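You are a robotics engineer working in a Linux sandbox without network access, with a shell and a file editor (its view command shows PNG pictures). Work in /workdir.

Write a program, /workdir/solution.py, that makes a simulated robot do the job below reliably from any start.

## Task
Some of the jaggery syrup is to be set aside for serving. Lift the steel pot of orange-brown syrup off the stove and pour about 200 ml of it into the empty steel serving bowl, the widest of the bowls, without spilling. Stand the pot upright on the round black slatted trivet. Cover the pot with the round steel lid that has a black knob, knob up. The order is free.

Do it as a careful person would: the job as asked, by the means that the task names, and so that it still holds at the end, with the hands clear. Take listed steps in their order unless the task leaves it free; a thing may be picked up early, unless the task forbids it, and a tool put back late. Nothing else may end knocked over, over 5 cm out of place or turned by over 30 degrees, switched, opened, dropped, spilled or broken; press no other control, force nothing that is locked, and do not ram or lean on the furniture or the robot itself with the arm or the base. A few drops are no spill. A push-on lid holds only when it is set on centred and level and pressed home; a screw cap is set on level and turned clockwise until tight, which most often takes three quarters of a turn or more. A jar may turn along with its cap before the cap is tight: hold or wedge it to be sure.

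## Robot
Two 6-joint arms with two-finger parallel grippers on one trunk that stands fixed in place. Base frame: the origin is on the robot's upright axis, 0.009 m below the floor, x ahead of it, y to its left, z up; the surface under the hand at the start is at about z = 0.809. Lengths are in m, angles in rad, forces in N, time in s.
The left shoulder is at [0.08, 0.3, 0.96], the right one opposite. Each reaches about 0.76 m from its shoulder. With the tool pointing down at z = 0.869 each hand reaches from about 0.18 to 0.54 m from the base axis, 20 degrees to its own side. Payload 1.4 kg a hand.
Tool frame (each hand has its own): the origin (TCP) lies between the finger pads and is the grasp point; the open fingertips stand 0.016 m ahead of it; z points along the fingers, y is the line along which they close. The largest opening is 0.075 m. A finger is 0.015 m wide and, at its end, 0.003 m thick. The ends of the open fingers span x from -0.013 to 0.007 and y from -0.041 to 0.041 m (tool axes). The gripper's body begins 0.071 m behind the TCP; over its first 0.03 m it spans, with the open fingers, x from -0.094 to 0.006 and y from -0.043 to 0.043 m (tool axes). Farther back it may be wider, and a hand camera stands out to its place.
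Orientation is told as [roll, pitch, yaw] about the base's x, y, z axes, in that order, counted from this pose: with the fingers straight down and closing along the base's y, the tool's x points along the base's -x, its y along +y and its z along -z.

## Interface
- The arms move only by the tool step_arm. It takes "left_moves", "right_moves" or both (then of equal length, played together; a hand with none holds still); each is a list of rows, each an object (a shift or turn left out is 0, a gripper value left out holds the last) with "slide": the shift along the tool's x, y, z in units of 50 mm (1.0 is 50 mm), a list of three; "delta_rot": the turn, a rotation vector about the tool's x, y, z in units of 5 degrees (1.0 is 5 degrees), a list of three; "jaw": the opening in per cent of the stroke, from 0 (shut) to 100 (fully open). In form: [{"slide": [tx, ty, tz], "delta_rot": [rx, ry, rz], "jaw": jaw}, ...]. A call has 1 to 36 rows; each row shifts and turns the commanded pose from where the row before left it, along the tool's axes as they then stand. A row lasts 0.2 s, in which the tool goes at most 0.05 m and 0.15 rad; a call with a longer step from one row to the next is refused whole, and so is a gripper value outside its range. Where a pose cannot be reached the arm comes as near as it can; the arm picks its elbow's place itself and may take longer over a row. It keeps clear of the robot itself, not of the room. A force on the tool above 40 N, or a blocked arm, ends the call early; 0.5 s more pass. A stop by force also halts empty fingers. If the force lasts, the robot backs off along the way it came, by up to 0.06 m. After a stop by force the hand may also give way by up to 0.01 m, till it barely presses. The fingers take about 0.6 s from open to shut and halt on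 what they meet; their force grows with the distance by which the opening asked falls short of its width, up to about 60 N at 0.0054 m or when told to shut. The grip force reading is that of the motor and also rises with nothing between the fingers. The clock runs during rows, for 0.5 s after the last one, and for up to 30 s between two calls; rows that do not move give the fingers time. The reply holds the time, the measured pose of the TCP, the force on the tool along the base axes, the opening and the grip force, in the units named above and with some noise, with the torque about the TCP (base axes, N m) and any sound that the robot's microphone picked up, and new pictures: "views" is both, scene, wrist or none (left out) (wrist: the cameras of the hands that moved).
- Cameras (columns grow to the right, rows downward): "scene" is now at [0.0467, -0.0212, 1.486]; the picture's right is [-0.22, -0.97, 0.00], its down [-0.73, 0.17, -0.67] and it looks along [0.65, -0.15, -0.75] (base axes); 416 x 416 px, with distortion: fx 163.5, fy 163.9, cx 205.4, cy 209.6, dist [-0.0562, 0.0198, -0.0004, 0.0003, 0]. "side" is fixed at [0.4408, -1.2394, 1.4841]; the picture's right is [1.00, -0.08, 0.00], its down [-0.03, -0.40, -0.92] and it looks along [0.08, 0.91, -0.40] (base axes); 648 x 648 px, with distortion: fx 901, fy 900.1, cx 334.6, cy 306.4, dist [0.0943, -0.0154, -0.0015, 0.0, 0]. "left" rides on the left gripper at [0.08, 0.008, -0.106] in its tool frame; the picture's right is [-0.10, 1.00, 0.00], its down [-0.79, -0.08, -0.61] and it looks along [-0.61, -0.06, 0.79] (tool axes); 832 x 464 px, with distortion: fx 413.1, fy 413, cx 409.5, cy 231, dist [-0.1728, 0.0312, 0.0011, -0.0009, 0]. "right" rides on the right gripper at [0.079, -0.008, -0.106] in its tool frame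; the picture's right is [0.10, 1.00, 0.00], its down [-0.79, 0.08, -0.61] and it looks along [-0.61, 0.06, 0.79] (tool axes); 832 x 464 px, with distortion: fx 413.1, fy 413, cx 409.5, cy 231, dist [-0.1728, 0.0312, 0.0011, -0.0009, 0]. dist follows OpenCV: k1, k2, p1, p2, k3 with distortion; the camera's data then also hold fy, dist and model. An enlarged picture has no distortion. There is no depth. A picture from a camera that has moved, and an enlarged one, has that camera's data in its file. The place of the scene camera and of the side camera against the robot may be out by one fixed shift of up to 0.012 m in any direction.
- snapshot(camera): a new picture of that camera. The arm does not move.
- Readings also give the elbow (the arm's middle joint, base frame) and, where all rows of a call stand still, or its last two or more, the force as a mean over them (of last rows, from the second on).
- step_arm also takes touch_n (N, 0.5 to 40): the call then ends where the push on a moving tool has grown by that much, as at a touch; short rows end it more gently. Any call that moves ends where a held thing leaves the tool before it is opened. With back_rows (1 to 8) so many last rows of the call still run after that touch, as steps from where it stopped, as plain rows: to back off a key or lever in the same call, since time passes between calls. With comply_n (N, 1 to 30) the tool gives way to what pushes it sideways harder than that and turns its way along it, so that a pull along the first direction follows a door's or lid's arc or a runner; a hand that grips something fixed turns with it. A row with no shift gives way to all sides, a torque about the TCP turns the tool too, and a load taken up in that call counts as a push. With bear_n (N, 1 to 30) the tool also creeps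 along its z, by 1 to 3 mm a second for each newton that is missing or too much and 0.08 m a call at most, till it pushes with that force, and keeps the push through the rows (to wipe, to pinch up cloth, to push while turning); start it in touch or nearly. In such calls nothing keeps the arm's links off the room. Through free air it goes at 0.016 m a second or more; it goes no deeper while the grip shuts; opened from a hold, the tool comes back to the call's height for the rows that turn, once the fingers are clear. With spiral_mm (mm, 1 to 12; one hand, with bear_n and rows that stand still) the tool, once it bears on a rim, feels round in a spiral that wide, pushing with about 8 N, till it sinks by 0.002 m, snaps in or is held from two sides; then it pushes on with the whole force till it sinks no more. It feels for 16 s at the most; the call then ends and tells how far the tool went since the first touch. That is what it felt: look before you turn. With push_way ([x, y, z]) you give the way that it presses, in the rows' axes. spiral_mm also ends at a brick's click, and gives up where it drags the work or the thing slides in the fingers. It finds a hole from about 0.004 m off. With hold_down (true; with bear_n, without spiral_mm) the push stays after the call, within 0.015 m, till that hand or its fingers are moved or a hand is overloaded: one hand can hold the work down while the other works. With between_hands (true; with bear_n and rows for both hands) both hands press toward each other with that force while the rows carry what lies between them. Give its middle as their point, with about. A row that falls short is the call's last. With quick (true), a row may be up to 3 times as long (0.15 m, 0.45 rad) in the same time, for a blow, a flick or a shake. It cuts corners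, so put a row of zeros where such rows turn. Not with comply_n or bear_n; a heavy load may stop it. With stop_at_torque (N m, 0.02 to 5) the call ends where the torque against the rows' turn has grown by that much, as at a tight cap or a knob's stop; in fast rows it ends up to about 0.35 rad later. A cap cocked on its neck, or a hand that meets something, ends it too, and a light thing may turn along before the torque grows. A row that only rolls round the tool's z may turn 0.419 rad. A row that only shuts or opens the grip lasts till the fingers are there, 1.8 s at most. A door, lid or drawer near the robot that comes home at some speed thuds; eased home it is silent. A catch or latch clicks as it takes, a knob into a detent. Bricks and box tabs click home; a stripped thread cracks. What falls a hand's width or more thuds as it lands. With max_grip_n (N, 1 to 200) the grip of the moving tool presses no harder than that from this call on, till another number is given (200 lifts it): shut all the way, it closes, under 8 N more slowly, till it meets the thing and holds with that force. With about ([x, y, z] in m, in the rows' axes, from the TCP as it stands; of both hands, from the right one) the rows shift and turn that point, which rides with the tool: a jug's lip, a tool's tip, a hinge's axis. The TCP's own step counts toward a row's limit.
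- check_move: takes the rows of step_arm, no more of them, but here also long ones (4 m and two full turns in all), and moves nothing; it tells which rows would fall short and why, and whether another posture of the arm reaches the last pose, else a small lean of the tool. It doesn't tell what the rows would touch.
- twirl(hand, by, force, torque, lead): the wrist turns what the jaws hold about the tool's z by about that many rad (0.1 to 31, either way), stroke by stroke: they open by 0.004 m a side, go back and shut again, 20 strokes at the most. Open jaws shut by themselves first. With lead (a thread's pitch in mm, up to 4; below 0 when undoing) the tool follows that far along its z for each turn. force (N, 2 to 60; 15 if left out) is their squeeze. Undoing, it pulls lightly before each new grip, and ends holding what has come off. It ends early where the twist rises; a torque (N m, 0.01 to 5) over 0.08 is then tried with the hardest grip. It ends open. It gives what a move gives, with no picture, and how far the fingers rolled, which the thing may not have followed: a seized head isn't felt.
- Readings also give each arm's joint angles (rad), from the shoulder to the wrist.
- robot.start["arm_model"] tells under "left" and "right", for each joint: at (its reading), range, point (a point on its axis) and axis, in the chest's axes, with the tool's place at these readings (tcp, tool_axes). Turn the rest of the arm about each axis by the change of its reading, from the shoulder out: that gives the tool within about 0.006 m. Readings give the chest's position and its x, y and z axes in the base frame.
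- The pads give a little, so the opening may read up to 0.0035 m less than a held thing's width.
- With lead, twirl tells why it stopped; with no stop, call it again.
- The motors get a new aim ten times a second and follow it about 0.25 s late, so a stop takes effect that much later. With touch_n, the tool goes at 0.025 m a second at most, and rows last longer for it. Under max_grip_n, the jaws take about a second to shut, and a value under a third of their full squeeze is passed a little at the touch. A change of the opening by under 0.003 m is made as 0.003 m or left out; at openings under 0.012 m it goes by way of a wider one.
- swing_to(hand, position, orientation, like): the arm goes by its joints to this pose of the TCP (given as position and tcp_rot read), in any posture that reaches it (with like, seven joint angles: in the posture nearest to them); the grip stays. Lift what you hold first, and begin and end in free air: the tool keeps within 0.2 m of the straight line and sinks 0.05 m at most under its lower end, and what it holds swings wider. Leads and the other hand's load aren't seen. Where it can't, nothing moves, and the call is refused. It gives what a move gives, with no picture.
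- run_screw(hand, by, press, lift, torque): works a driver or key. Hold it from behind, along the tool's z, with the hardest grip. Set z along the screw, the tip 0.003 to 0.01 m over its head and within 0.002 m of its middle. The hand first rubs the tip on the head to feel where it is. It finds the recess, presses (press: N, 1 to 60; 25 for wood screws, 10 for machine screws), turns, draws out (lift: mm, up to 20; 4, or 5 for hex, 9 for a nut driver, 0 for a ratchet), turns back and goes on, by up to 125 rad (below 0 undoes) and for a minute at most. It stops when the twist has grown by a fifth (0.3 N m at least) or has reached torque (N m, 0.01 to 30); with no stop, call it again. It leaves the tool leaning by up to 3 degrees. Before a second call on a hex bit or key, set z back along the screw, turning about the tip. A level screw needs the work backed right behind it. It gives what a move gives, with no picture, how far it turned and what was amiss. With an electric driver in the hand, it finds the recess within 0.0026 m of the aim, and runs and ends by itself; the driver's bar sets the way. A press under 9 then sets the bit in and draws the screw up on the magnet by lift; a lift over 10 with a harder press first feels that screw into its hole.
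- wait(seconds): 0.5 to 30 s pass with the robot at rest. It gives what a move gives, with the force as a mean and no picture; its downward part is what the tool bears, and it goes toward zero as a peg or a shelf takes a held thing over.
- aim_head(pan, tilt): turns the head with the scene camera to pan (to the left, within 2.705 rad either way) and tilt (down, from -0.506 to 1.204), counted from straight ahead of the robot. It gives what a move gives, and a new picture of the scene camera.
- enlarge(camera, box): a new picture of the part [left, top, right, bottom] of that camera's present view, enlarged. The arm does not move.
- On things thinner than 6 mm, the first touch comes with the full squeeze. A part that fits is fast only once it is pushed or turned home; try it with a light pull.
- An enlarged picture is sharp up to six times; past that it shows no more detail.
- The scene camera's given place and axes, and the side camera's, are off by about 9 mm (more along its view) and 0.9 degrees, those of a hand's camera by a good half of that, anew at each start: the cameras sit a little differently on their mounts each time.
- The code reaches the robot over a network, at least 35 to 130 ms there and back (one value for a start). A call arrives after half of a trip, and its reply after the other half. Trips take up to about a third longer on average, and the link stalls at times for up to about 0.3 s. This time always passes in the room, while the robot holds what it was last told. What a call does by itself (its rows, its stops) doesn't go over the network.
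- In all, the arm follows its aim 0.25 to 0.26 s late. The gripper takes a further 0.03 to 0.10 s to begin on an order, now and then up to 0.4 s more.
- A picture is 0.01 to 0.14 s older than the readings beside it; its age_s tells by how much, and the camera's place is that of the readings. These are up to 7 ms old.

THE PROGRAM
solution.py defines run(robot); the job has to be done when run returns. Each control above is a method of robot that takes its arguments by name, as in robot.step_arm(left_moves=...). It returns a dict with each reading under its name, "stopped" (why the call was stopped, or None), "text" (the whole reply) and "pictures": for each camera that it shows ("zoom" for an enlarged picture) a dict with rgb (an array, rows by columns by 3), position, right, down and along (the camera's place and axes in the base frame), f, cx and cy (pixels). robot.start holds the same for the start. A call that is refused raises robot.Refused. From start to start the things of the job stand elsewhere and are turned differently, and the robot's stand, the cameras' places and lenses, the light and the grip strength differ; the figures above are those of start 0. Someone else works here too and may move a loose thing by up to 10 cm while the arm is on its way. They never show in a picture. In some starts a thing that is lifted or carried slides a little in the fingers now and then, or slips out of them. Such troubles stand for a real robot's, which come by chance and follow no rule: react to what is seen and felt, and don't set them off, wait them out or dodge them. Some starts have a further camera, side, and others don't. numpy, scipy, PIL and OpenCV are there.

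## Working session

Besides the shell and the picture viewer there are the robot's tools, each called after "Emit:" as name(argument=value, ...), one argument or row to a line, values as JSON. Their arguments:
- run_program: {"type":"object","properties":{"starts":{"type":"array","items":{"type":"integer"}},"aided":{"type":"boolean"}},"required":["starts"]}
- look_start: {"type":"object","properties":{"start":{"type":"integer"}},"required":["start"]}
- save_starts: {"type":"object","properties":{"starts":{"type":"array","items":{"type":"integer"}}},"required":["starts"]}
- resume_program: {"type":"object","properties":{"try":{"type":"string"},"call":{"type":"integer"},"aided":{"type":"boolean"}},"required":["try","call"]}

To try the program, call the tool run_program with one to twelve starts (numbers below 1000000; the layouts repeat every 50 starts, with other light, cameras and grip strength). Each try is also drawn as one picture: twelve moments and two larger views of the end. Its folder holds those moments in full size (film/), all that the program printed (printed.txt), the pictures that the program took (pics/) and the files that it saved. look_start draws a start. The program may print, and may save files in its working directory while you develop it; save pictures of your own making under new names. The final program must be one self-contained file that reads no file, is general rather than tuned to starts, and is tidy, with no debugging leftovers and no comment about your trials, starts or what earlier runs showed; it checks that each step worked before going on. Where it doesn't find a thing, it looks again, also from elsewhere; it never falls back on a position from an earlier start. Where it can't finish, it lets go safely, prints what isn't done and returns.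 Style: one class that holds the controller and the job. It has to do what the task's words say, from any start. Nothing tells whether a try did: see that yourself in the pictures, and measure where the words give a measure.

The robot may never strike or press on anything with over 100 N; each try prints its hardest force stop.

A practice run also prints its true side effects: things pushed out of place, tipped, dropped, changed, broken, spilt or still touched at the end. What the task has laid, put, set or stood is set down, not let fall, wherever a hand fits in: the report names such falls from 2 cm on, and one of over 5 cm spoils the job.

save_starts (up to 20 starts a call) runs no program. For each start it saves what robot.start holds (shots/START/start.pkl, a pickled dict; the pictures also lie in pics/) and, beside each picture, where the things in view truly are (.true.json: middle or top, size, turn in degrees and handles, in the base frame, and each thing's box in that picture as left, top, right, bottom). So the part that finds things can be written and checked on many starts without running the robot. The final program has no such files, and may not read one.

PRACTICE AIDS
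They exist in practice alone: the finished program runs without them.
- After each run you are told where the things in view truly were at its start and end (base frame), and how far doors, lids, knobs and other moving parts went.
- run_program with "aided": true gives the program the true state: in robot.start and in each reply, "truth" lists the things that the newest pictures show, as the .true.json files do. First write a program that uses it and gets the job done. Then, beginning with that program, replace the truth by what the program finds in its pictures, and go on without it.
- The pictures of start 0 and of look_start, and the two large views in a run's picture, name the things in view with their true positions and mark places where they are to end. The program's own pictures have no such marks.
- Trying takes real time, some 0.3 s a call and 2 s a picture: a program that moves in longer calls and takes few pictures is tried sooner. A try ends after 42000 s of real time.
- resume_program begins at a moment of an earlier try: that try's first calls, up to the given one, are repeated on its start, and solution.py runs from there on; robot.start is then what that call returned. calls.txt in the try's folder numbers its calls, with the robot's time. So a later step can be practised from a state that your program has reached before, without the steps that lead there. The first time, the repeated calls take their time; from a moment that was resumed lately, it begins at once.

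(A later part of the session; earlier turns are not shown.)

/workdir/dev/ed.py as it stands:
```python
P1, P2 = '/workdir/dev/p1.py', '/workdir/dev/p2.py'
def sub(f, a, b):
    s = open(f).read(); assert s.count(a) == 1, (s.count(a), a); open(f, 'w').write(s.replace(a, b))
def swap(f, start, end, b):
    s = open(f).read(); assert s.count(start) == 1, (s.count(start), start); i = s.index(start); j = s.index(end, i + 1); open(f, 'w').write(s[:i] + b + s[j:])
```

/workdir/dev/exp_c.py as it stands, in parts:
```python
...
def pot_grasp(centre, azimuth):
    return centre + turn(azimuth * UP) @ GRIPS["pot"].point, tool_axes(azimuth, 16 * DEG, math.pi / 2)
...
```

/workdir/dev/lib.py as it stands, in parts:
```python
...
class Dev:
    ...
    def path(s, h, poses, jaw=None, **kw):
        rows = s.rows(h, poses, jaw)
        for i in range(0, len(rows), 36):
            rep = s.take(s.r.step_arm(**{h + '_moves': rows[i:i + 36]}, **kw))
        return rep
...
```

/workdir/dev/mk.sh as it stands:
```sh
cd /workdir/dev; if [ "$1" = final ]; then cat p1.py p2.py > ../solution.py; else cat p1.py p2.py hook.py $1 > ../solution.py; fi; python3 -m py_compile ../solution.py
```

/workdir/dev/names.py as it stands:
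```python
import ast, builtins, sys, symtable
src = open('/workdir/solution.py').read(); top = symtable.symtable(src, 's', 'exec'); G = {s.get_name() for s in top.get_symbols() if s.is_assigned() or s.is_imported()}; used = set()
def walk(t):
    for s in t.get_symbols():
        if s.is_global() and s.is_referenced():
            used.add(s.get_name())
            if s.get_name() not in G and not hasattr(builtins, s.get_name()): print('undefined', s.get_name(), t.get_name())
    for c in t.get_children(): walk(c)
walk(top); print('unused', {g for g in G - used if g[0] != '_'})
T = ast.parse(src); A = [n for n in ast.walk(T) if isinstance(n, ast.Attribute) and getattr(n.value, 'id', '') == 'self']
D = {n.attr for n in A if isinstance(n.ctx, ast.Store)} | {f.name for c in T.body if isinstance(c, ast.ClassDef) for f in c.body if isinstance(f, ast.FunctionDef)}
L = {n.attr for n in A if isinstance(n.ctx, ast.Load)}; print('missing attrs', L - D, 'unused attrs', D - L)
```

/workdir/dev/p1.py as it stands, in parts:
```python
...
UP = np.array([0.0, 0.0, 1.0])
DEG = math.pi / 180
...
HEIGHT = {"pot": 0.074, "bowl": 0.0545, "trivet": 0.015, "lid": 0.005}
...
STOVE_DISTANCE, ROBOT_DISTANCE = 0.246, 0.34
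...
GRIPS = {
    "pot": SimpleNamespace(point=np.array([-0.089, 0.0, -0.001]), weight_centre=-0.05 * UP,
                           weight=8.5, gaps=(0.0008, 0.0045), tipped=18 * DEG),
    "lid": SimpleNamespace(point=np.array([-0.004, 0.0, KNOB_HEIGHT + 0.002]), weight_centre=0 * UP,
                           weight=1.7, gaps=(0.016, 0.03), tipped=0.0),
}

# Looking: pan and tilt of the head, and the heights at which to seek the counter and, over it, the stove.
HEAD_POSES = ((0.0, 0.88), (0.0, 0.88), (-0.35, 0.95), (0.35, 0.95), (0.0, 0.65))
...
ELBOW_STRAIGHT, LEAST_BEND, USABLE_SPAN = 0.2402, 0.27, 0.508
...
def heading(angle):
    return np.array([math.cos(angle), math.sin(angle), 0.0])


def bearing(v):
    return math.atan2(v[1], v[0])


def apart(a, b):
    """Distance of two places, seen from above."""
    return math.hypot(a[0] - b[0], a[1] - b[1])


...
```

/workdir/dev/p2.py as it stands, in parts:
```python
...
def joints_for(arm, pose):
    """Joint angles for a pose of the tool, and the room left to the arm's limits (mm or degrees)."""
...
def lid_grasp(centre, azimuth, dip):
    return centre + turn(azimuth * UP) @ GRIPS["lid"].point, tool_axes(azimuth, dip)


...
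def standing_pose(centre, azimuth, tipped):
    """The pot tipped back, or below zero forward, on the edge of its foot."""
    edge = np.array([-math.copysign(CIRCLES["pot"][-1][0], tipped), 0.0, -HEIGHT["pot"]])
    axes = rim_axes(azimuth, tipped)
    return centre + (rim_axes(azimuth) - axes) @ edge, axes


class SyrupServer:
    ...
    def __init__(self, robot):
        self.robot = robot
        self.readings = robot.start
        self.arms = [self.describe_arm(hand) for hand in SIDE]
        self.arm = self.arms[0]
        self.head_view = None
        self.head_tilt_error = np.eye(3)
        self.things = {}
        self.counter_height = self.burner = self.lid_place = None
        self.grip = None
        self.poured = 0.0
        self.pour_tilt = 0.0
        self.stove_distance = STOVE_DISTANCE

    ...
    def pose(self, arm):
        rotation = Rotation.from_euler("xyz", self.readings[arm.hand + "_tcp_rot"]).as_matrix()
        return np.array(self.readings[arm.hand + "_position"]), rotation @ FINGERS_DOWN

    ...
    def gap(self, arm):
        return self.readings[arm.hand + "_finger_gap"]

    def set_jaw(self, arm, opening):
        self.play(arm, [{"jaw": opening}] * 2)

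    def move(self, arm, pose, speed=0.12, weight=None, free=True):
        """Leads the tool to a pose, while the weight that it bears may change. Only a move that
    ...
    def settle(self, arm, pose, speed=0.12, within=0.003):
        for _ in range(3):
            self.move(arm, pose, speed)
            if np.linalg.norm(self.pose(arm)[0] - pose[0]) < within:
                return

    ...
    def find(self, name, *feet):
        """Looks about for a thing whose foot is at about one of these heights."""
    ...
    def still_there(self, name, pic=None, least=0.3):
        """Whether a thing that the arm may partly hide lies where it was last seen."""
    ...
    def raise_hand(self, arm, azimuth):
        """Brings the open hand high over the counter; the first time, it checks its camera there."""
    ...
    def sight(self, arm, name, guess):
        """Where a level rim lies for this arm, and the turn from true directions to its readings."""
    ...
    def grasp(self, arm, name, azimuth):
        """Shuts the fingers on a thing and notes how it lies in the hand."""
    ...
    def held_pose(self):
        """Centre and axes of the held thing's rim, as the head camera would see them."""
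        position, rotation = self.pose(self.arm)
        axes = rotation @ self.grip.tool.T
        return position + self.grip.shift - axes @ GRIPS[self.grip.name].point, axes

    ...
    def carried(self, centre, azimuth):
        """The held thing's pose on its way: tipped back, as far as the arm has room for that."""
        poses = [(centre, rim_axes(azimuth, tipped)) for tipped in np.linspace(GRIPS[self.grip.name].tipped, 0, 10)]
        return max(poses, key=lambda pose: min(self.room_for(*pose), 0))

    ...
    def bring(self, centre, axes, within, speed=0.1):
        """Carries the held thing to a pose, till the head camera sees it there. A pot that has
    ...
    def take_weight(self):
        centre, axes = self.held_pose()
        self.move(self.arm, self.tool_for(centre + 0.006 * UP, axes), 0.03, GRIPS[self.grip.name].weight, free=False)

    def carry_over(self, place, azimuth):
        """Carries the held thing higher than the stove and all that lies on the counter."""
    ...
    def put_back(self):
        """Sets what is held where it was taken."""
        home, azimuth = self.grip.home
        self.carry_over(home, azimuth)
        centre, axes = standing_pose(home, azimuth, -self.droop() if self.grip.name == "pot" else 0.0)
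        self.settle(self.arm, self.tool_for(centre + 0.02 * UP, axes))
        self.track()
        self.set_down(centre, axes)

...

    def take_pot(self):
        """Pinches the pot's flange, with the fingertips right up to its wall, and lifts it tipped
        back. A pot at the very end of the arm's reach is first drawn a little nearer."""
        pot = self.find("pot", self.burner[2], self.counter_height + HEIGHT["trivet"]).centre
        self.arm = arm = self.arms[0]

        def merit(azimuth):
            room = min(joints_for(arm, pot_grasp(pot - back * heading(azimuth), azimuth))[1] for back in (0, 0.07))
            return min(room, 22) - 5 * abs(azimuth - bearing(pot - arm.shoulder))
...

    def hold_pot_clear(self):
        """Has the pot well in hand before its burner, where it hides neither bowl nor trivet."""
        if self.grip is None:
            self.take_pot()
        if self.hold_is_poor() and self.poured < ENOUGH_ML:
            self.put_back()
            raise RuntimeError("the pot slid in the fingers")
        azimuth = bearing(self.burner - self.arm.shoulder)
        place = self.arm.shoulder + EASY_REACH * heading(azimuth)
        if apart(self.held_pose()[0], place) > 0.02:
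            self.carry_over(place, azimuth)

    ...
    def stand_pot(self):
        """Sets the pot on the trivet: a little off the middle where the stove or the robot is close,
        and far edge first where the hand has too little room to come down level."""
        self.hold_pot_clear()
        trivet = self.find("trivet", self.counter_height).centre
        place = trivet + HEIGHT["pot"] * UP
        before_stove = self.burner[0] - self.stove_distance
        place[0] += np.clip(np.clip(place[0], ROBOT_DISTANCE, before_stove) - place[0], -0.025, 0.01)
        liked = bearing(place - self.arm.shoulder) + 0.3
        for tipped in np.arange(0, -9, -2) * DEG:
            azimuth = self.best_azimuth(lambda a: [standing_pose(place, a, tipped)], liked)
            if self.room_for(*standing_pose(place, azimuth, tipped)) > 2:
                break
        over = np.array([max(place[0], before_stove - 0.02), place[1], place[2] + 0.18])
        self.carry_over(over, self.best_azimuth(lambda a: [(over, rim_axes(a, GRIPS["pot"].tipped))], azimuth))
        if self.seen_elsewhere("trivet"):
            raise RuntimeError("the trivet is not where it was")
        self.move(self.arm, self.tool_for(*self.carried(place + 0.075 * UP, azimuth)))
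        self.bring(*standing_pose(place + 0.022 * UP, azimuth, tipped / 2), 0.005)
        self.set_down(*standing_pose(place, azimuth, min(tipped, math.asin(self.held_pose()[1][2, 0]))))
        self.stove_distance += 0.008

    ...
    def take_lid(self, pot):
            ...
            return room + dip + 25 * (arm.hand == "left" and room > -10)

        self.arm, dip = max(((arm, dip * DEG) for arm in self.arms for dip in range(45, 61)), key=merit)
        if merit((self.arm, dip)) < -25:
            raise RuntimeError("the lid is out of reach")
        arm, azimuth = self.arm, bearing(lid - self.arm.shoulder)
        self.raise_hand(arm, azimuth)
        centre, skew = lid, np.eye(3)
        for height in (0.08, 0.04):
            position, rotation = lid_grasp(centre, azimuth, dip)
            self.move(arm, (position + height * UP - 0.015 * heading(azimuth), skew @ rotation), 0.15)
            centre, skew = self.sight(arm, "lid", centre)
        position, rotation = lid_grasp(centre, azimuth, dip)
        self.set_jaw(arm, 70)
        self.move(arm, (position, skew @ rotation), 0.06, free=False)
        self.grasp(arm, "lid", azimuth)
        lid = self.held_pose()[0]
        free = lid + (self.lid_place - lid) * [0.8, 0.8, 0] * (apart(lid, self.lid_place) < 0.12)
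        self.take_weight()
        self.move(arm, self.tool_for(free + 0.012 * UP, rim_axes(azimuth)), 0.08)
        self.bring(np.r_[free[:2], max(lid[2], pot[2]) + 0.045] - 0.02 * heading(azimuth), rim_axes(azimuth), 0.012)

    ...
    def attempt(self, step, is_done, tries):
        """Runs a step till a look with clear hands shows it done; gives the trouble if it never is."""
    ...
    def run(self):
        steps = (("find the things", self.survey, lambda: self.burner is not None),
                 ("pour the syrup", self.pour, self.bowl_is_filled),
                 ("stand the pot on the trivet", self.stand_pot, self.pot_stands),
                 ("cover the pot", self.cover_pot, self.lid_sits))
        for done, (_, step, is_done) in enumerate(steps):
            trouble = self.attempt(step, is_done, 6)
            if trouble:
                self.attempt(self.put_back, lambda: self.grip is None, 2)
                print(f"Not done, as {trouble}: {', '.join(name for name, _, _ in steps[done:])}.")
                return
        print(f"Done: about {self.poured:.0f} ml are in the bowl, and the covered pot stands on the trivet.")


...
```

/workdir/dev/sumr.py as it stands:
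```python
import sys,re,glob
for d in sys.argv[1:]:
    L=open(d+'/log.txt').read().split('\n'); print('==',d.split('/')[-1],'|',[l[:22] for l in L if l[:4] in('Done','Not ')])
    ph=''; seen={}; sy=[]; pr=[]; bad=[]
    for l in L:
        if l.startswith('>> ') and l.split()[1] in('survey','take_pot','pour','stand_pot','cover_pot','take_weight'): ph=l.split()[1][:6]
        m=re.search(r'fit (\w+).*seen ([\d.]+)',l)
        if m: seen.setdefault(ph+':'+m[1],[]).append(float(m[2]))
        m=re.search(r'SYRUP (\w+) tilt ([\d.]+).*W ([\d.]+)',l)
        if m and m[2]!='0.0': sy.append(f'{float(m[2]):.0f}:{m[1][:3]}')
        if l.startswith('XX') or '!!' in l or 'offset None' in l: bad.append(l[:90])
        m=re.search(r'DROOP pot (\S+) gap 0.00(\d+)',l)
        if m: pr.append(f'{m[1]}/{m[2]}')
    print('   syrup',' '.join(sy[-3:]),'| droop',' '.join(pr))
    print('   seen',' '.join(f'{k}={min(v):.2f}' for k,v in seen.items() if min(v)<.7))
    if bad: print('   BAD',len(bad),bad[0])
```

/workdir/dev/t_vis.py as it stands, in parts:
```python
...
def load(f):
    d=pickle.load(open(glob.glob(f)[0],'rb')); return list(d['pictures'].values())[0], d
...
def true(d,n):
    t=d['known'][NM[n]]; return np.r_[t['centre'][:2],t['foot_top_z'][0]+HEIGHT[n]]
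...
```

```bash
cd /workdir; python3 - <<'EOF'
import json,glob,math
o=[]
for s in range(30):
    j=json.load(open(f'shots/{s}/pics/000_scene.true.json'))
    t=[t for t in j['things'] if t['name']=='steel pot']
    if t: t=t[0]; c=t['centre']; o.append((t['yaw'],round(math.degrees(math.atan2(c[1]-.3,c[0]-.08))),round(math.hypot(c[1]-.3,c[0]-.08),2)))
print(sorted(o))
EOF
grep -B14 -A22 -m1 'missed the lid' runs/027_start7/log.txt | sed -E 's/ dq \[[^]]*\] s \[[^]]*\]//' | cut -c1-260
```

```text
[(-96.0, -30, 0.83), (-96.0, -28, 0.74), (-96.0, -27, 0.77), (-95.0, -28, 0.81), (-93.0, -26, 0.74), (-93.0, -25, 0.76), (-93.0, -24, 0.71), (-93.0, -24, 0.73), (-93.0, -24, 0.76), (-93.0, -22, 0.7), (-92.0, -31, 0.8), (-92.0, -29, 0.77), (-92.0, -27, 0.75), (-91.0, -31, 0.78), (-90.0, -28, 0.67), (-89.0, -27, 0.75), (-88.0, -24, 0.76), (-88.0, -22, 0.74), (-87.0, -27, 0.78), (-87.0, -20, 0.72), (-87.0, -17, 0.73), (-86.0, -32, 0.75), (-86.0, -23, 0.72), (-86.0, -18, 0.68), (-85.0, -30, 0.76), (-85.0, -27, 0.78), (-85.0, -16, 0.74), (-84.0, -26, 0.75), (-84.0, -19, 0.7), (-83.0, -18, 0.74)]
>> park # 68 []
  #71 fit lid [0.3595 0.1653 0.7971] d [-2 -1 1] n [-0 -0] lean 0.0 seen 1.00 TRUE [0.348, 0.174, 0.806] tilt 0 yaw -175.0 [0.793, 0.82]
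>> cover_pot # 71 []
>> take_lid # 71 []
  #73 fit lid [0.3596 0.1653 0.797] d [-2 -1 1] n [-0.1 -0.1] lean 0.1 seen 1.00 TRUE [0.348, 0.174, 0.806] tilt 0 yaw -175.0 [0.793, 0.82]
    #75 mv l t118.2 to [0.498 0.103 1.15] room 56 err [0 2 4] W 0.0 F [-4.9, 2.1, -3.0] gap 0.0748
    #76 mv l t122.2 to [0.342 0.173 0.895] room 36 err [-1 0 -2] W 0.0 F [-0.7, 1.5, 1.3] gap 0.0748
  #77 fit lid [0.3501 0.1709 0.8016] d [-9 6 5] n [-0.2 0.2] lean 0.3 seen 0.59 TRUE [0.348, 0.174, 0.806] tilt 0 yaw -175.0 [0.793, 0.82]
    #78 mv l t123.8 to [0.333 0.179 0.86] room 28 err [1 -0 3] W 0.0 F [0.0, 0.2, 2.3] gap 0.0748
  #79 fit lid [0.4031 0.1989 0.8012] d [53 28 -0] n [-0.3 0.2] lean 0.4 seen 0.83 TRUE [0.402, 0.202, 0.806] tilt 0 yaw -174.0 [0.793, 0.82]
    #81 mv l t129.3 to [0.399 0.201 0.819] room 36 err [-3 1 -0] W 0.0 F [-2.7, 0.3, 0.9] gap 0.0528
>> grasp # 81 ['lid', -0.4227879931088643]
>> withdraw # 82 []
    #85 mv l t135.4 to [0.377 0.211 0.853] room 34 err [-0 1 0] W 0.0 F [5.0, -1.9, -2.1] gap 0.0601
XX grasp RuntimeError('the fingers missed the lid')
XX take_lid RuntimeError('the fingers missed the lid')
XX cover_pot RuntimeError('the fingers missed the lid')
>> park # 85 []
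    #86 mv l t137.6 to [0.377 0.212 1] room 38 err [-0 1 -2] W 0.0 F [-0.2, 0.2, -2.6] gap 0.0601
  #89 fit lid [0.4417 0.2047 0.797] d [-4 -3 1] n [-0 -0.1] lean 0.1 seen 1.00 TRUE [0.43, 0.215, 0.806] tilt 0 yaw -174.0 [0.793, 0.82]
>> cover_pot # 89 []
>> take_lid # 89 []
  #91 fit lid [0.4417 0.2048 0.797] d [-4 -3 1] n [-0 -0.1] lean 0.1 seen 1.00 TRUE [0.43, 0.215, 0.806] tilt 0 yaw -174.0 [0.793, 0.82]
    #93 mv l t149.7 to [0.526 0.184 1.15] room 56 err [-0 -0 -4] W 0.0 F [-3.8, 1.4, -2.9] gap 0.075
    #94 mv l t153.3 to [0.423 0.209 0.895] room 50 err [1 -1 3] W 0.0 F [-0.9, -0.2, 1.1] gap 0.075
  #95 fit lid [0.4328 0.2122 0.8008] d [-9 7 4] n [-0.4 0] lean 0.4 seen 0.56 TRUE [0.43, 0.215, 0.806] tilt 0 yaw -174.0 [0.793, 0.82]
    #96 mv l t155.1 to [0.414 0.217 0.859] room 42 err [-0 0 1] W 0.0 F [-0.8, -0.4, 2.3] gap 0.075
  #97 fit lid [0.4329 0.2134 0.8008] d [1 1 0] n [-0.4 0] lean 0.4 seen 0.72 TRUE [0.43, 0.215, 0.806] tilt 0 yaw -174.0 [0.793, 0.82]
    #99 mv l t159.3 to [0.429 0.214 0.819] room 42 err [-1 0 -2] W 0.0 F [-2.0, 0.9, 1.5] gap 0.053
>> grasp # 99 ['lid', -0.24483297613931057]
  #101 fit lid [0.4421 0.2052 0.797] d [0 0 -0] n [-0 -0.1] lean 0.1 seen 0.72 TRUE [0.43, 0.215, 0.806] tilt 0 yaw -174.0 [0.793, 0.82]
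>> take_weight # 101 []
    #102 mv l t162.8 to [0.429 0.214 0.823] room 42 err [-0 1 -1] W 1.7 F [0.2, -0.8, -3.6] gap 0.0246
    #103 mv l t166.2 to [0.364 0.183 0.829] room 30 err [2 -1 1] W 1.3 F [6.3, -0.3, -3.3] gap 0.0246
    #104 mv l t168.9 to [0.344 0.187 0.945] room 44 err [-2 0 -2] W 1.6 F [0.6, 0.4, -3.9] gap 0.0246
  #105 fit lid [0.356 0.1804 0.9209] d [1 2 -2] n [0.2 -0.2] lean 0.3 seen 0.74 TRUE [0.344, 0.189, 0.931] tilt 0 yaw -174.0 [0.916, 0.945]
  DROOP lid -0 gap 0.0246 force 55.1
```

```bash
cd /workdir; grep -B8 -A8 -m1 'Refused' runs/027_start7/log.txt | sed -E 's/ dq \[[^]]*\] s \[[^]]*\]//' | cut -c1-330; grep -l Refused runs/0*/log.txt | tr '\n' ' '; grep -h 'XX park' runs/0*/log.txt | sort | uniq -c | cut -c1-300; cat dev/ed.py
```

```text
    #111 mv l t179.2 to [0.501 -0.001 0.924] room 42 err [2 -1 0] W 1.3 F [1.3, 0.2, 0.9] gap 0.0246
>> set_down # 111 []
    #112 mv l t181.8 to [0.501 -0.001 0.91] room 45 err [1 -1 1] W 1.3 F [-1.0, 1.1, -0.4] gap 0.0246
    #113 mv l t185.2 to [0.501 -0.001 0.904] room 46 err [1 -1 2] W 0.0 F [0.3, 0.6, 2.7] gap 0.0246
>> withdraw # 113 []
    #116 mv l t190.1 to [0.484 0.012 0.941] room 42 err [0 0 -3] W 0.0 F [4.6, -3.7, 1.1] gap 0.0596
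>> park # 116 []
    #117 mv l t191.7 to [0.484 0.012 1] room 27 err [0 0 1] W 0.0 F [-6.9, 4.0, -3.4] gap 0.0596
XX park Refused('it found no way there; nothing moved')
>> park # 118 []
  #121 fit lid [0.5153 -0.0099 0.8814] d [-3 -2 -3] n [-0.1 0.1] lean 0.1 seen 0.88 TRUE [0.505, 0.0, 0.891] tilt 0 yaw 166.0 [0.878, 0.905]
Done: about 200 ml are in the bowl, and the covered pot stands on the trivet.
model left [0 0.67 0.98 0.87 0.86 0.92 0.75 0.29 -0.11 -0.44 0.18 0.11 0.06]
model right [0 0.85 0.85 0.85 0.85 0.85 0.85 0 0 0 0 0 0]
runs/027_start7/log.txt       1 XX park Refused('it found no way there; nothing moved')
      1 XX park RuntimeError("stopped in row 3 (left hand): the arm was blocked (arm near the robot's body); the commanded pose is now the measured one")
P1, P2 = '/workdir/dev/p1.py', '/workdir/dev/p2.py'
def sub(f, a, b):
    s = open(f).read(); assert s.count(a) == 1, (s.count(a), a); open(f, 'w').write(s.replace(a, b))
def swap(f, start, end, b):
    s = open(f).read(); assert s.count(start) == 1, (s.count(start), start); i = s.index(start); j = s.index(end, i + 1); open(f, 'w').write(s[:i] + b + s[j:])
```

```bash
cd /workdir; cat > /tmp/e.py <<'EOF'
import sys; sys.path[:0]=['/workdir/dev']
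from ed import *
sub(P1,'''# Looking: pan''','''# The ways from which the pot may be taken, the turns to try where it pries the fingers open,
# and the widest gap of a firm hold.
POT_AZIMUTHS = np.arange(-88, 90, 22.5) * DEG
REGRASP_TURNS = (0.0, -7 * DEG, 7 * DEG)
FIRM_GAP = 0.00315

# Looking: pan''')
sub(P2,'''        self.grip = None
        self.poured = 0.0
''','''        self.grip = None
        self.pot_gaps = {}
        self.poured = 0.0
''')
swap(P2,'    def take_pot(self):','    def hold_pot_clear','''    def pinch_pot(self, further_turn):
        """Pinches the pot's flange, with the fingertips right up to its wall. A pot at the very end
        of the arm's reach is first drawn a little nearer."""
        pot = self.find("pot", self.burner[2], self.counter_height + HEIGHT["trivet"]).centre
        self.arm = arm = self.arms[0]

        def merit(azimuth):
            room = min(joints_for(arm, pot_grasp(pot - back * heading(azimuth), azimuth))[1] for back in (0, 0.07))
            return min(room, 22) - 5 * abs(azimuth - bearing(pot - arm.shoulder))

        azimuth = max(POT_AZIMUTHS + further_turn, key=merit)
        if merit(azimuth) < -30 or pot[0] < ROBOT_DISTANCE + 0.03:
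            raise RuntimeError("the pot is out of reach")
        self.raise_hand(arm, bearing(pot - arm.shoulder))
        position, rotation = pot_grasp(pot, azimuth)
        self.move(arm, (position + rotation @ [0.04, 0, -0.08] + 0.05 * UP, rotation), 0.2)
        centre, skew = self.sight(arm, "pot", pot)
        position, rotation = pot_grasp(centre, azimuth)
        self.set_jaw(arm, 50)
        self.settle(arm, (position - 0.035 * rotation[:, 2], skew @ rotation))
        if not self.still_there("pot"):
            raise RuntimeError("the pot is not where it was")
        self.move(arm, (position, skew @ rotation), 0.06, free=False)
        if joints_for(arm, (position, skew @ rotation))[0][2] < ELBOW_STRAIGHT + 0.5:
            self.set_jaw(arm, 0)
            position = position - 0.022 * heading(azimuth)
            self.move(arm, (self.pose(arm)[0] - 0.022 * heading(azimuth), skew @ rotation), 0.04, free=False)
        self.set_jaw(arm, 16)
        self.move(arm, (position + 0.007 * heading(azimuth), skew @ rotation), 0.04, free=False)
        self.grasp(arm, "pot", azimuth)

    def take_pot(self):
        """Lifts the pot a little, tipped back. Where the fingers give under it, other places on the
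        flange are tried, and at last the firmest of them."""
        further_turn = min(REGRASP_TURNS, key=lambda option: self.pot_gaps.get(option, FIRM_GAP))
        untried = further_turn not in self.pot_gaps
        self.pinch_pot(further_turn)
        pot, azimuth = self.held_pose()[0], self.grip.home[1]
        self.take_weight()
        lifted = standing_pose(pot + 0.015 * UP, azimuth, GRIPS["pot"].tipped)[0]
        self.bring(*self.carried(lifted, azimuth), 0.012, 0.08)
        self.pot_gaps[further_turn] = self.gap(self.arm)
        if untried and self.gap(self.arm) > FIRM_GAP:
            self.put_back()
            raise RuntimeError("the pot pries the fingers open")

''')
sub(P2,'''        self.carry_over(home, azimuth)
''','''        if apart(self.held_pose()[0], home) > 0.05:
            self.carry_over(home, azimuth)
''')
sub(P2,'self.carried(place + 0.075 * UP, azimuth)','self.carried(place + 0.055 * UP, azimuth)')
sub(P2,'''        for height in (0.08, 0.04):
            position, rotation = lid_grasp(centre, azimuth, dip)
            self.move(arm, (position + height * UP - 0.015 * heading(azimuth), skew @ rotation), 0.15)
            centre, skew = self.sight(arm, "lid", centre)
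''','''        for height in (0.08, 0.04):
            position, rotation = lid_grasp(centre, azimuth, dip)
            self.move(arm, (position + height * UP - 0.015 * heading(azimuth), skew @ rotation), 0.15)
            centre, skew = self.sight(arm, "lid", centre)
        if apart(centre, position) > 0.016:
            raise RuntimeError("the lid is not where it was")
''')
sub(P2,'self.attempt(step, is_done, 6)','self.attempt(step, is_done, 8)')
EOF
python3 /tmp/e.py && sh dev/mk.sh && python3 dev/names.py
```

```text
unused {'run'}
missing attrs set() unused attrs {'__getattr__', 'run', '__init__'}
```

Emit:
run_program(
  starts=[53,8,72,13,61,7,58,103],
  aided=true,
)

```text
start 53: the program ran to its end; ended at 193 s after 134 calls; force stops 0; side effects: none; picture: runs/032_start53/film.png
truly, at the start (base frame, m): steel pot middle [0.763, 0.018, 0.988], turned -88.0 degrees; steel serving bowl middle [0.417, -0.213, 0.834], turned 150.0 degrees; trivet middle [0.403, -0.019, 0.814], turned 170.0 degrees; steel pot lid middle [0.368, 0.26, 0.82], turned -152.0 degrees; wire strainer middle [0.597, 0.376, 0.831], turned -85.0 degrees; right burner knob middle [0.625, -0.376, 0.861], turned to 0.0 degrees (shut 0.0, open 170.0); rear burner knob middle [0.62, -0.211, 0.861], turned to 0.0 degrees (shut 0.0, open 170.0); pot tongs middle [0.7, 0.283, 0.812], turned -80.0 degrees; tongs arm middle [0.72, 0.272, 0.814], turned to 9.0 degrees (shut 0.0, open 32.0); left burner knob middle [0.615, -0.046, 0.861], turned to 0.0 degrees (shut 0.0, open 170.0); pan support middle [0.776, -0.432, 0.931], turned -88.0 degrees; small steel bowl middle [0.74, 0.523, 0.826], turned -88.0 degrees; small steel bowl middle [0.798, 0.404, 0.826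], turned -88.0 degrees; pressure cooker middle [0.753, -0.491, 1.009], turned -110.0 degrees
truly, at the end (base frame, m): steel pot middle [0.407, -0.019, 0.859], turned -78.0 degrees; steel serving bowl middle [0.417, -0.213, 0.834], turned 150.0 degrees; trivet middle [0.403, -0.019, 0.814], turned 170.0 degrees; steel pot lid middle [0.407, -0.016, 0.905], turned 173.0 degrees
truly, parts that move: right burner knob turns from 0 (shut) to 170 (open) degrees: 0 at the start, 0 to 0 on the way, 0 at the end; rear burner knob turns from 0 (shut) to 170 (open) degrees: 0 at the start, 0 to 0 on the way, 0 at the end; tongs arm turns from 0 (shut) to 32 (open) degrees: 9 at the start, 9 to 9 on the way, 9 at the end; left burner knob turns from 0 (shut) to 170 (open) degrees: 0 at the start, 0 to 0 on the way, 0 at the end; left vessel cupboard door turns from 0 (shut) to 108 (open) degrees: 0 at the start, 0 to 0 on the way, 0 at the end
Done: about 207 ml are in the bowl, and the covered pot stands on the trivet.

start 8: the program ran to its end; ended at 196 s after 135 calls; force stops 0; side effects: none; picture: runs/032_start8/film.png
truly, at the start (base frame, m): steel pot middle [0.748, -0.098, 0.986], turned -91.0 degrees; steel serving bowl middle [0.418, -0.386, 0.831], turned 110.0 degrees; trivet middle [0.459, -0.092, 0.812], turned 62.0 degrees; steel pot lid middle [0.389, 0.189, 0.817], turned -22.0 degrees; rear burner knob middle [0.596, -0.32, 0.859], turned to 0.0 degrees (shut 0.0, open 170.0); wire strainer middle [0.597, 0.267, 0.828], turned -88.0 degrees; left burner knob middle [0.598, -0.155, 0.859], turned to 0.0 degrees (shut 0.0, open 170.0); right burner knob middle [0.593, -0.485, 0.859], turned to 0.0 degrees (shut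 0.0, open 170.0); pot tongs middle [0.697, 0.17, 0.809], turned -83.0 degrees; tongs arm middle [0.716, 0.158, 0.811], turned to 9.0 degrees (shut 0.0, open 32.0); small steel bowl middle [0.747, 0.408, 0.823], turned -91.0 degrees; burner head middle [0.748, -0.098, 0.922], turned -91.0 degrees; pan support middle [0.75, -0.1, 0.928], turned -91.0 degrees; small steel bowl middle [0.8, 0.287, 0.823], turned -91.0 degrees; pan support middle [0.742, -0.548, 0.928], turned -91.0 degrees; steel plate middle [0.66, 0.639, 0.814], turned -91.0 degrees
truly, at the end (base frame, m): steel pot middle [0.46, -0.092, 0.856], turned -82.0 degrees; steel serving bowl middle [0.418, -0.386, 0.831], turned 110.0 degrees; trivet middle [0.459, -0.092, 0.812], turned 62.0 degrees; steel pot lid middle [0.459, -0.093, 0.903], turned -48.0 degrees
truly, parts that move: rear burner knob turns from 0 (shut) to 170 (open) degrees: 0 at the start, 0 to 0 on the way, 0 at the end; left burner knob turns from 0 (shut) to 170 (open) degrees: 0 at the start, 0 to 0 on the way, 0 at the end; right burner knob turns from 0 (shut) to 170 (open) degrees: 0 at the start, 0 to 0 on the way, 0 at the end; tongs arm turns from 0 (shut) to 32 (open) degrees: 9 at the start, 9 to 9 on the way, 9 at the end; left vessel cupboard door turns from 0 (shut) to 108 (open) degrees: 0 at the start, 0 to 0 on the way, 0 at the end
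Done: about 207 ml are in the bowl, and the covered pot stands on the trivet.

start 72: the program ran to its end; ended at 199 s after 131 calls; force stops 0; side effects: none; picture: runs/032_start72/film.png
truly, at the start (base frame, m): steel pot middle [0.79, -0.084, 0.991], turned -95.0 degrees; steel serving bowl middle [0.523, -0.307, 0.836], turned -65.0 degrees; trivet middle [0.461, -0.092, 0.816], turned 71.0 degrees; steel pot lid middle [0.411, 0.168, 0.822], turned -127.0 degrees; rear burner knob middle [0.623, -0.296, 0.864], turned to 0.0 degrees (shut 0.0, open 170.0); wire strainer middle [0.664, 0.29, 0.833], turned -92.0 degrees; left burner knob middle [0.636, -0.132, 0.864], turned to 0.0 degrees (shut 0.0, open 170.0); pot tongs middle [0.757, 0.186, 0.814], turned -87.0 degrees; tongs arm middle [0.775, 0.173, 0.816], turned to 9.0 degrees (shut 0.0, open 32.0); pan support middle [0.754, -0.533, 0.933], turned -95.0 degrees; burner head middle [0.754, -0.533, 0.926], turned -95.0 degrees; small steel bowl middle [0.822, 0.42, 0.828], turned -95.0 degrees; pressure cooker middle [0.725, -0.589, 1.012], turned -117.0 degrees; left vessel cupboard door middle [0.391, 0.314, 0.436], turned to 0.0 degrees (shut 0.0, open 108.0)
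truly, at the end (base frame, m): steel pot middle [0.468, -0.094, 0.861], turned -54.0 degrees; steel serving bowl middle [0.523, -0.307, 0.836], turned -65.0 degrees; trivet middle [0.461, -0.092, 0.816], turned 71.0 degrees; steel pot lid middle [0.468, -0.095, 0.908], turned -150.0 degrees
truly, parts that move: rear burner knob turns from 0 (shut) to 170 (open) degrees: 0 at the start, 0 to 0 on the way, 0 at the end; left burner knob turns from 0 (shut) to 170 (open) degrees: 0 at the start, 0 to 0 on the way, 0 at the end; tongs arm turns from 0 (shut) to 32 (open) degrees: 9 at the start, 9 to 9 on the way, 9 at the end; left vessel cupboard door turns from 0 (shut) to 108 (open) degrees: 0 at the start, 0 to 0 on the way, 0 at the end; right burner knob turns from 0 (shut) to 170 (open) degrees: 0 at the start, 0 to 0 on the way, 0 at the end
Done: about 204 ml are in the bowl, and the covered pot stands on the trivet.

start 13: the program ran to its end; ended at 211 s after 136 calls; force stops 0; side effects: none; picture: runs/032_start13/film.png
truly, at the start (base frame, m): steel pot middle [0.73, 0.09, 0.986], turned -86.0 degrees; steel serving bowl middle [0.388, -0.201, 0.832], turned 113.0 degrees; trivet middle [0.414, 0.075, 0.812], turned 140.0 degrees; steel pot lid middle [0.381, 0.359, 0.818], turned -95.0 degrees; right burner knob middle [0.606, -0.309, 0.859], turned to 0.0 degrees (shut 0.0, open 170.0); wire strainer middle [0.552, 0.442, 0.829], turned -83.0 degrees; rear burner knob middle [0.595, -0.144, 0.859], turned to 0.0 degrees (shut 0.0, open 170.0); pot tongs middle [0.659, 0.353, 0.81], turned -78.0 degrees; tongs arm middle [0.679, 0.342, 0.812], turned to 9.0 degrees (shut 0.0, open 32.0); left burner knob middle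 [0.585, 0.021, 0.859], turned to 0.0 degrees (shut 0.0, open 170.0); pan support middle [0.758, -0.359, 0.929], turned -86.0 degrees; burner head middle [0.758, -0.359, 0.922], turned -86.0 degrees; pressure cooker middle [0.738, -0.419, 1.007], turned -108.0 degrees; burner head middle [0.73, 0.09, 0.922], turned -86.0 degrees; pan support middle [0.732, 0.088, 0.929], turned -86.0 degrees; small steel bowl middle [0.752, 0.477, 0.824], turned -86.0 degrees
truly, at the end (base frame, m): steel pot middle [0.415, 0.074, 0.857], turned -70.0 degrees; steel serving bowl middle [0.388, -0.201, 0.832], turned 113.0 degrees; trivet middle [0.414, 0.075, 0.812], turned 140.0 degrees; steel pot lid middle [0.413, 0.074, 0.903], turned -137.0 degrees
truly, parts that move: right burner knob turns from 0 (shut) to 170 (open) degrees: 0 at the start, 0 to 0 on the way, 0 at the end; rear burner knob turns from 0 (shut) to 170 (open) degrees: 0 at the start, 0 to 0 on the way, 0 at the end; tongs arm turns from 0 (shut) to 32 (open) degrees: 9 at the start, 9 to 9 on the way, 9 at the end; left burner knob turns from 0 (shut) to 170 (open) degrees: 0 at the start, 0 to 0 on the way, 0 at the end; left vessel cupboard door turns from 0 (shut) to 108 (open) degrees: 0 at the start, 0 to 0 on the way, 0 at the end
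Done: about 207 ml are in the bowl, and the covered pot stands on the trivet.

start 61: the program ran to its end; ended at 191 s after 128 calls; force stops 0; side effects: none; picture: runs/032_start61/film.png
truly, at the start (base frame, m): steel pot middle [0.762, 0.039, 0.979], turned -96.0 degrees; steel serving bowl middle [0.379, -0.151, 0.824], turned 155.0 degrees; trivet middle [0.415, 0.059, 0.805], turned 180.0 degrees; steel pot lid middle [0.445, 0.304, 0.81], turned -80.0 degrees; right burner knob middle [0.571, -0.333, 0.852], turned to 0.0 degrees (shut 0.0, open 170.0); rear burner knob middle [0.589, -0.169, 0.852], turned to 0.0 degrees (shut 0.0, open 170.0); wire strainer middle [0.646, 0.416, 0.821], turned -93.0 degrees; pan support middle [0.713, -0.409, 0.921], turned -96.0 degrees; pot tongs middle [0.736, 0.31, 0.802], turned -88.0 degrees; pressure cooker middle [0.682, -0.465, 1.0], turned -118.0 degrees; left burner knob middle [0.607, -0.005, 0.852], turned to 0.0 degrees (shut 0.0, open 170.0); tongs arm middle [0.754, 0.296, 0.804], turned to 9.0 degrees (shut 0.0, open 32.0); sponge middle [0.683, -0.592, 0.813]; small frying pan middle [0.532, -0.734, 0.832], turned -92.0 degrees
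truly, at the end (base frame, m): steel pot middle [0.417, 0.059, 0.849], turned -81.0 degrees; steel serving bowl middle [0.379, -0.151, 0.824], turned 155.0 degrees; trivet middle [0.415, 0.059, 0.805], turned 180.0 degrees; steel pot lid middle [0.417, 0.058, 0.896], turned -115.0 degrees
truly, parts that move: right burner knob turns from 0 (shut) to 170 (open) degrees: 0 at the start, 0 to 0 on the way, 0 at the end; rear burner knob turns from 0 (shut) to 170 (open) degrees: 0 at the start, 0 to 0 on the way, 0 at the end; left burner knob turns from 0 (shut) to 170 (open) degrees: 0 at the start, 0 to 0 on the way, 0 at the end; tongs arm turns from 0 (shut) to 32 (open) degrees: 9 at the start, 9 to 9 on the way, 9 at the end; left vessel cupboard door turns from 0 (shut) to 108 (open) degrees: 0 at the start, 0 to 0 on the way, 0 at the end
Done: about 200 ml are in the bowl, and the covered pot stands on the trivet.

start 7: the program ran to its end; ended at 189 s after 130 calls; force stops 0; side effects: none; picture: runs/032_start7/film.png
truly, at the start (base frame, m): steel pot middle [0.749, 0.021, 0.975], turned -86.0 degrees; steel serving bowl middle [0.506, -0.223, 0.82], turned 76.0 degrees; trivet middle [0.491, 0.004, 0.8], turned -86.0 degrees; steel pot lid middle [0.348, 0.174, 0.806], turned -175.0 degrees; wire strainer middle [0.569, 0.372, 0.817], turned -83.0 degrees; rear burner knob middle [0.616, -0.213, 0.848], turned to 0.0 degrees (shut 0.0, open 170.0); right burner knob middle [0.627, -0.378, 0.848], turned to 0.0 degrees (shut 0.0, open 170.0); pot tongs middle [0.676, 0.284, 0.798], turned -78.0 degrees; tongs arm middle [0.696, 0.273, 0.8], turned to 9.0 degrees (shut 0.0, open 32.0); left burner knob middle [0.604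, -0.049, 0.848], turned to 0.0 degrees (shut 0.0, open 170.0); small steel bowl middle [0.706, 0.524, 0.812], turned -86.0 degrees; small steel bowl middle [0.769, 0.408, 0.812], turned -86.0 degrees; pan support middle [0.78, -0.428, 0.917], turned -86.0 degrees; pressure cooker middle [0.76, -0.488, 0.996], turned -108.0 degrees; burner head middle [0.749, 0.021, 0.91], turned -86.0 degrees; pan support middle [0.751, 0.019, 0.917], turned -86.0 degrees
truly, at the end (base frame, m): steel pot middle [0.493, 0.002, 0.845], turned -67.0 degrees; steel serving bowl middle [0.506, -0.223, 0.82], turned 76.0 degrees; trivet middle [0.491, 0.004, 0.8], turned -86.0 degrees; steel pot lid middle [0.491, 0.001, 0.891], turned 174.0 degrees
truly, parts that move: rear burner knob turns from 0 (shut) to 170 (open) degrees: 0 at the start, 0 to 0 on the way, 0 at the end; right burner knob turns from 0 (shut) to 170 (open) degrees: 0 at the start, 0 to 0 on the way, 0 at the end; tongs arm turns from 0 (shut) to 32 (open) degrees: 9 at the start, 9 to 9 on the way, 9 at the end; left burner knob turns from 0 (shut) to 170 (open) degrees: 0 at the start, 0 to 0 on the way, 0 at the end; left vessel cupboard door turns from 0 (shut) to 108 (open) degrees: 0 at the start, 0 to 0 on the way, 0 at the end
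Done: about 202 ml are in the bowl, and the covered pot stands on the trivet.

start 58: the program ran to its end; ended at 199 s after 128 calls; force stops 0; side effects: none; picture: runs/032_start58/film.png
truly, at the start (base frame, m): steel pot middle [0.749, -0.048, 0.978], turned -91.0 degrees; steel serving bowl middle [0.419, -0.336, 0.823], turned 110.0 degrees; trivet middle [0.46, -0.042, 0.803], turned 62.0 degrees; steel pot lid middle [0.39, 0.239, 0.809], turned -22.0 degrees; rear burner knob middle [0.596, -0.27, 0.85], turned to 0.0 degrees (shut 0.0, open 170.0); wire strainer middle [0.598, 0.317, 0.82], turned -88.0 degrees; right burner knob middle [0.594, -0.435, 0.85], turned to 0.0 degrees (shut 0.0, open 170.0); left burner knob middle [0.599, -0.105, 0.85], turned to 0.0 degrees (shut 0.0, open 170.0); pot tongs middle [0.698, 0.22, 0.801], turned -83.0 degrees; tongs arm middle [0.717, 0.208, 0.803], turned to 9.0 degrees (shut 0.0, open 32.0); small steel bowl middle [0.747, 0.458, 0.815], turned -91.0 degrees; pan support middle [0.742, -0.498, 0.92], turned -91.0 degrees; small steel bowl middle [0.801, 0.337, 0.815], turned -91.0 degrees; pressure cooker middle [0.718, -0.556, 0.998], turned -113.0 degrees; burner head middle [0.749, -0.048, 0.913], turned -91.0 degrees; pan support middle [0.75, -0.05, 0.92], turned -91.0 degrees
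truly, at the end (base frame, m): steel pot middle [0.46, -0.046, 0.848], turned -75.0 degrees; steel serving bowl middle [0.419, -0.336, 0.823], turned 110.0 degrees; trivet middle [0.46, -0.042, 0.803], turned 62.0 degrees; steel pot lid middle [0.46, -0.047, 0.894], turned -52.0 degrees
truly, parts that move: rear burner knob turns from 0 (shut) to 170 (open) degrees: 0 at the start, 0 to 0 on the way, 0 at the end; right burner knob turns from 0 (shut) to 170 (open) degrees: 0 at the start, 0 to 0 on the way, 0 at the end; left burner knob turns from 0 (shut) to 170 (open) degrees: 0 at the start, 0 to 0 on the way, 0 at the end; tongs arm turns from 0 (shut) to 32 (open) degrees: 9 at the start, 9 to 9 on the way, 9 at the end; left vessel cupboard door turns from 0 (shut) to 108 (open) degrees: 0 at the start, 0 to 0 on the way, 0 at the end
Done: about 200 ml are in the bowl, and the covered pot stands on the trivet.

start 103: the program ran to its end; ended at 195 s after 135 calls; force stops 0; side effects: none; picture: runs/032_start103/film.png
truly, at the start (base frame, m): steel pot middle [0.763, 0.018, 0.975], turned -88.0 degrees; steel serving bowl middle [0.417, -0.213, 0.821], turned 150.0 degrees; trivet middle [0.403, -0.019, 0.801], turned 170.0 degrees; steel pot lid middle [0.368, 0.26, 0.807], turned -152.0 degrees; wire strainer middle [0.597, 0.376, 0.818], turned -85.0 degrees; right burner knob middle [0.625, -0.376, 0.848], turned to 0.0 degrees (shut 0.0, open 170.0); rear burner knob middle [0.62, -0.211, 0.848], turned to 0.0 degrees (shut 0.0, open 170.0); pot tongs middle [0.7, 0.283, 0.799], turned -80.0 degrees; tongs arm middle [0.72, 0.272, 0.801], turned to 9.0 degrees (shut 0.0, open 32.0); left burner knob middle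 [0.615, -0.046, 0.848], turned to 0.0 degrees (shut 0.0, open 170.0); pan support middle [0.776, -0.432, 0.918], turned -88.0 degrees; burner head middle [0.776, -0.432, 0.911], turned -88.0 degrees; pressure cooker middle [0.753, -0.491, 0.996], turned -110.0 degrees; small steel bowl middle [0.74, 0.523, 0.813], turned -88.0 degrees; small steel bowl middle [0.798, 0.404, 0.813], turned -88.0 degrees
truly, at the end (base frame, m): steel pot middle [0.404, -0.023, 0.846], turned -81.0 degrees; steel serving bowl middle [0.417, -0.213, 0.821], turned 150.0 degrees; trivet middle [0.403, -0.019, 0.801], turned 170.0 degrees; steel pot lid middle [0.402, -0.024, 0.892], turned 173.0 degrees
truly, parts that move: right burner knob turns from 0 (shut) to 170 (open) degrees: 0 at the start, 0 to 0 on the way, 0 at the end; rear burner knob turns from 0 (shut) to 170 (open) degrees: 0 at the start, 0 to 0 on the way, 0 at the end; tongs arm turns from 0 (shut) to 32 (open) degrees: 9 at the start, 9 to 9 on the way, 9 at the end; left burner knob turns from 0 (shut) to 170 (open) degrees: 0 at the start, 0 to 0 on the way, 0 at the end; left vessel cupboard door turns from 0 (shut) to 108 (open) degrees: 0 at the start, 0 to 0 on the way, 0 at the end
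Done: about 207 ml are in the bowl, and the covered pot stands on the trivet.
```

```bash
cd /workdir; cp dev/p1.py dev/p1_v5.py; cp dev/p2.py dev/p2_v5.py; python3 dev/sumr.py runs/032_* | cut -c1-260; python3 - <<'EOF'
import pickle,glob
from types import SimpleNamespace
f=sorted(glob.glob('/workdir/runs/032_start53/f*_bowl.pkl'))[-1]
d=pickle.load(open(f,'rb')); print(d['truth'].get('steel serving bowl'))
EOF
```

```text
== 032_start103 | ['Done: about 207 ml are']
   syrup 39:186 40:191 38:207 | droop 4/29 5/29 5/29 4/29 4/29 4/29 4/29 4/29 4/29 4/29 4/29 4/29 4/29 4/29 4/29 4/29 4/29 3/29 4/29 4/29 4/29 3/29 3/29 3/29
   seen take_p:pot=0.45 stand_:trivet=0.31 cover_:lid=0.60
== 032_start13 | ['Done: about 207 ml are']
   syrup 39:181 39:190 38:207 | droop 4/3 4/3 4/3 4/3 3/3 3/3 4/3 4/3 3/3 3/26 3/26 3/26 3/26 3/26 3/26 3/26 3/26 3/26 2/26 3/26 2/26 2/26
   seen take_p:pot=0.61 stand_:trivet=0.42 cover_:lid=0.58 take_w:lid=0.61
== 032_start53 | ['Done: about 207 ml are']
   syrup 39:184 40:195 38:207 | droop 4/3 4/3 4/31 4/31 4/31 4/3 4/3 4/29 4/29 4/29 4/29 4/29 4/29 4/28 4/28 4/28 4/28 4/28 4/28 4/28 3/28 2/28 2/29
   seen take_p:pot=0.48 stand_:trivet=0.26 cover_:lid=0.57
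== 032_start58 | ['Done: about 200 ml are']
   syrup 39:174 39:191 37:200 | droop 4/28 5/28 5/28 4/28 4/28 2/28 2/28 2/28 2/28 2/28 2/28 2/28 1/28 1/28 2/24 1/24 1/24 4/28 4/28 3/28 3/28
   seen take_p:pot=0.48 take_w:pot=0.58 stand_:trivet=0.54 cover_:lid=0.61
== 032_start61 | ['Done: about 200 ml are']
   syrup 39:184 39:190 38:200 | droop 4/27 4/27 4/3 2/3 2/3 2/27 2/27 2/27 2/27 2/27 2/27 2/27 2/27 2/27 2/27 2/27 2/27 2/27 3/27 1/27 2/27
   seen take_p:pot=0.42 stand_:trivet=0.36 cover_:lid=0.63 take_w:lid=0.69
== 032_start7 | ['Done: about 202 ml are']
   syrup 39:184 39:198 37:202 | droop 4/29 4/29 4/29 3/31 3/31 3/29 3/29 3/29 3/29 3/29 2/29 2/29 2/29 2/29 2/29 2/29 2/29 2/29 3/29 1/29 2/29 3/29
   seen take_p:pot=0.54 stand_:trivet=0.31 cover_:lid=0.58 take_w:lid=0.68
== 032_start72 | ['Done: about 204 ml are']
   syrup 38:181 39:190 37:204 | droop 5/29 5/29 6/29 6/32 6/32 5/29 5/29 4/29 4/29 4/29 4/29 4/29 4/29 4/29 4/29 3/29 4/29 4/29 4/29 2/29 2/29 1/29
   seen take_p:pot=0.31 take_w:pot=0.66 take_w:bowl=0.62 stand_:trivet=0.32 cover_:lid=0.57 take_w:lid=0.69
== 032_start8 | ['Done: about 207 ml are']
   syrup 39:179 40:197 38:207 | droop 5/3 5/3 6/3 5/3 5/3 3/27 3/27 3/27 3/27 3/27 3/27 2/27 2/27 2/27 2/27 2/27 2/27 2/27 2/27 2/27 4/27 4/27 3/27 3/27
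   seen take_p:pot=0.41 take_w:pot=0.52 take_w:bowl=0.68 stand_:trivet=0.07 cover_:lid=0.64
{'name': 'steel serving bowl', 'centre': [0.417, -0.213, 0.834], 'size': [0.128, 0.128, 0.055], 'yaw': 150.0, 'tilt': 0, 'foot_top_z': [0.806, 0.861]}
```

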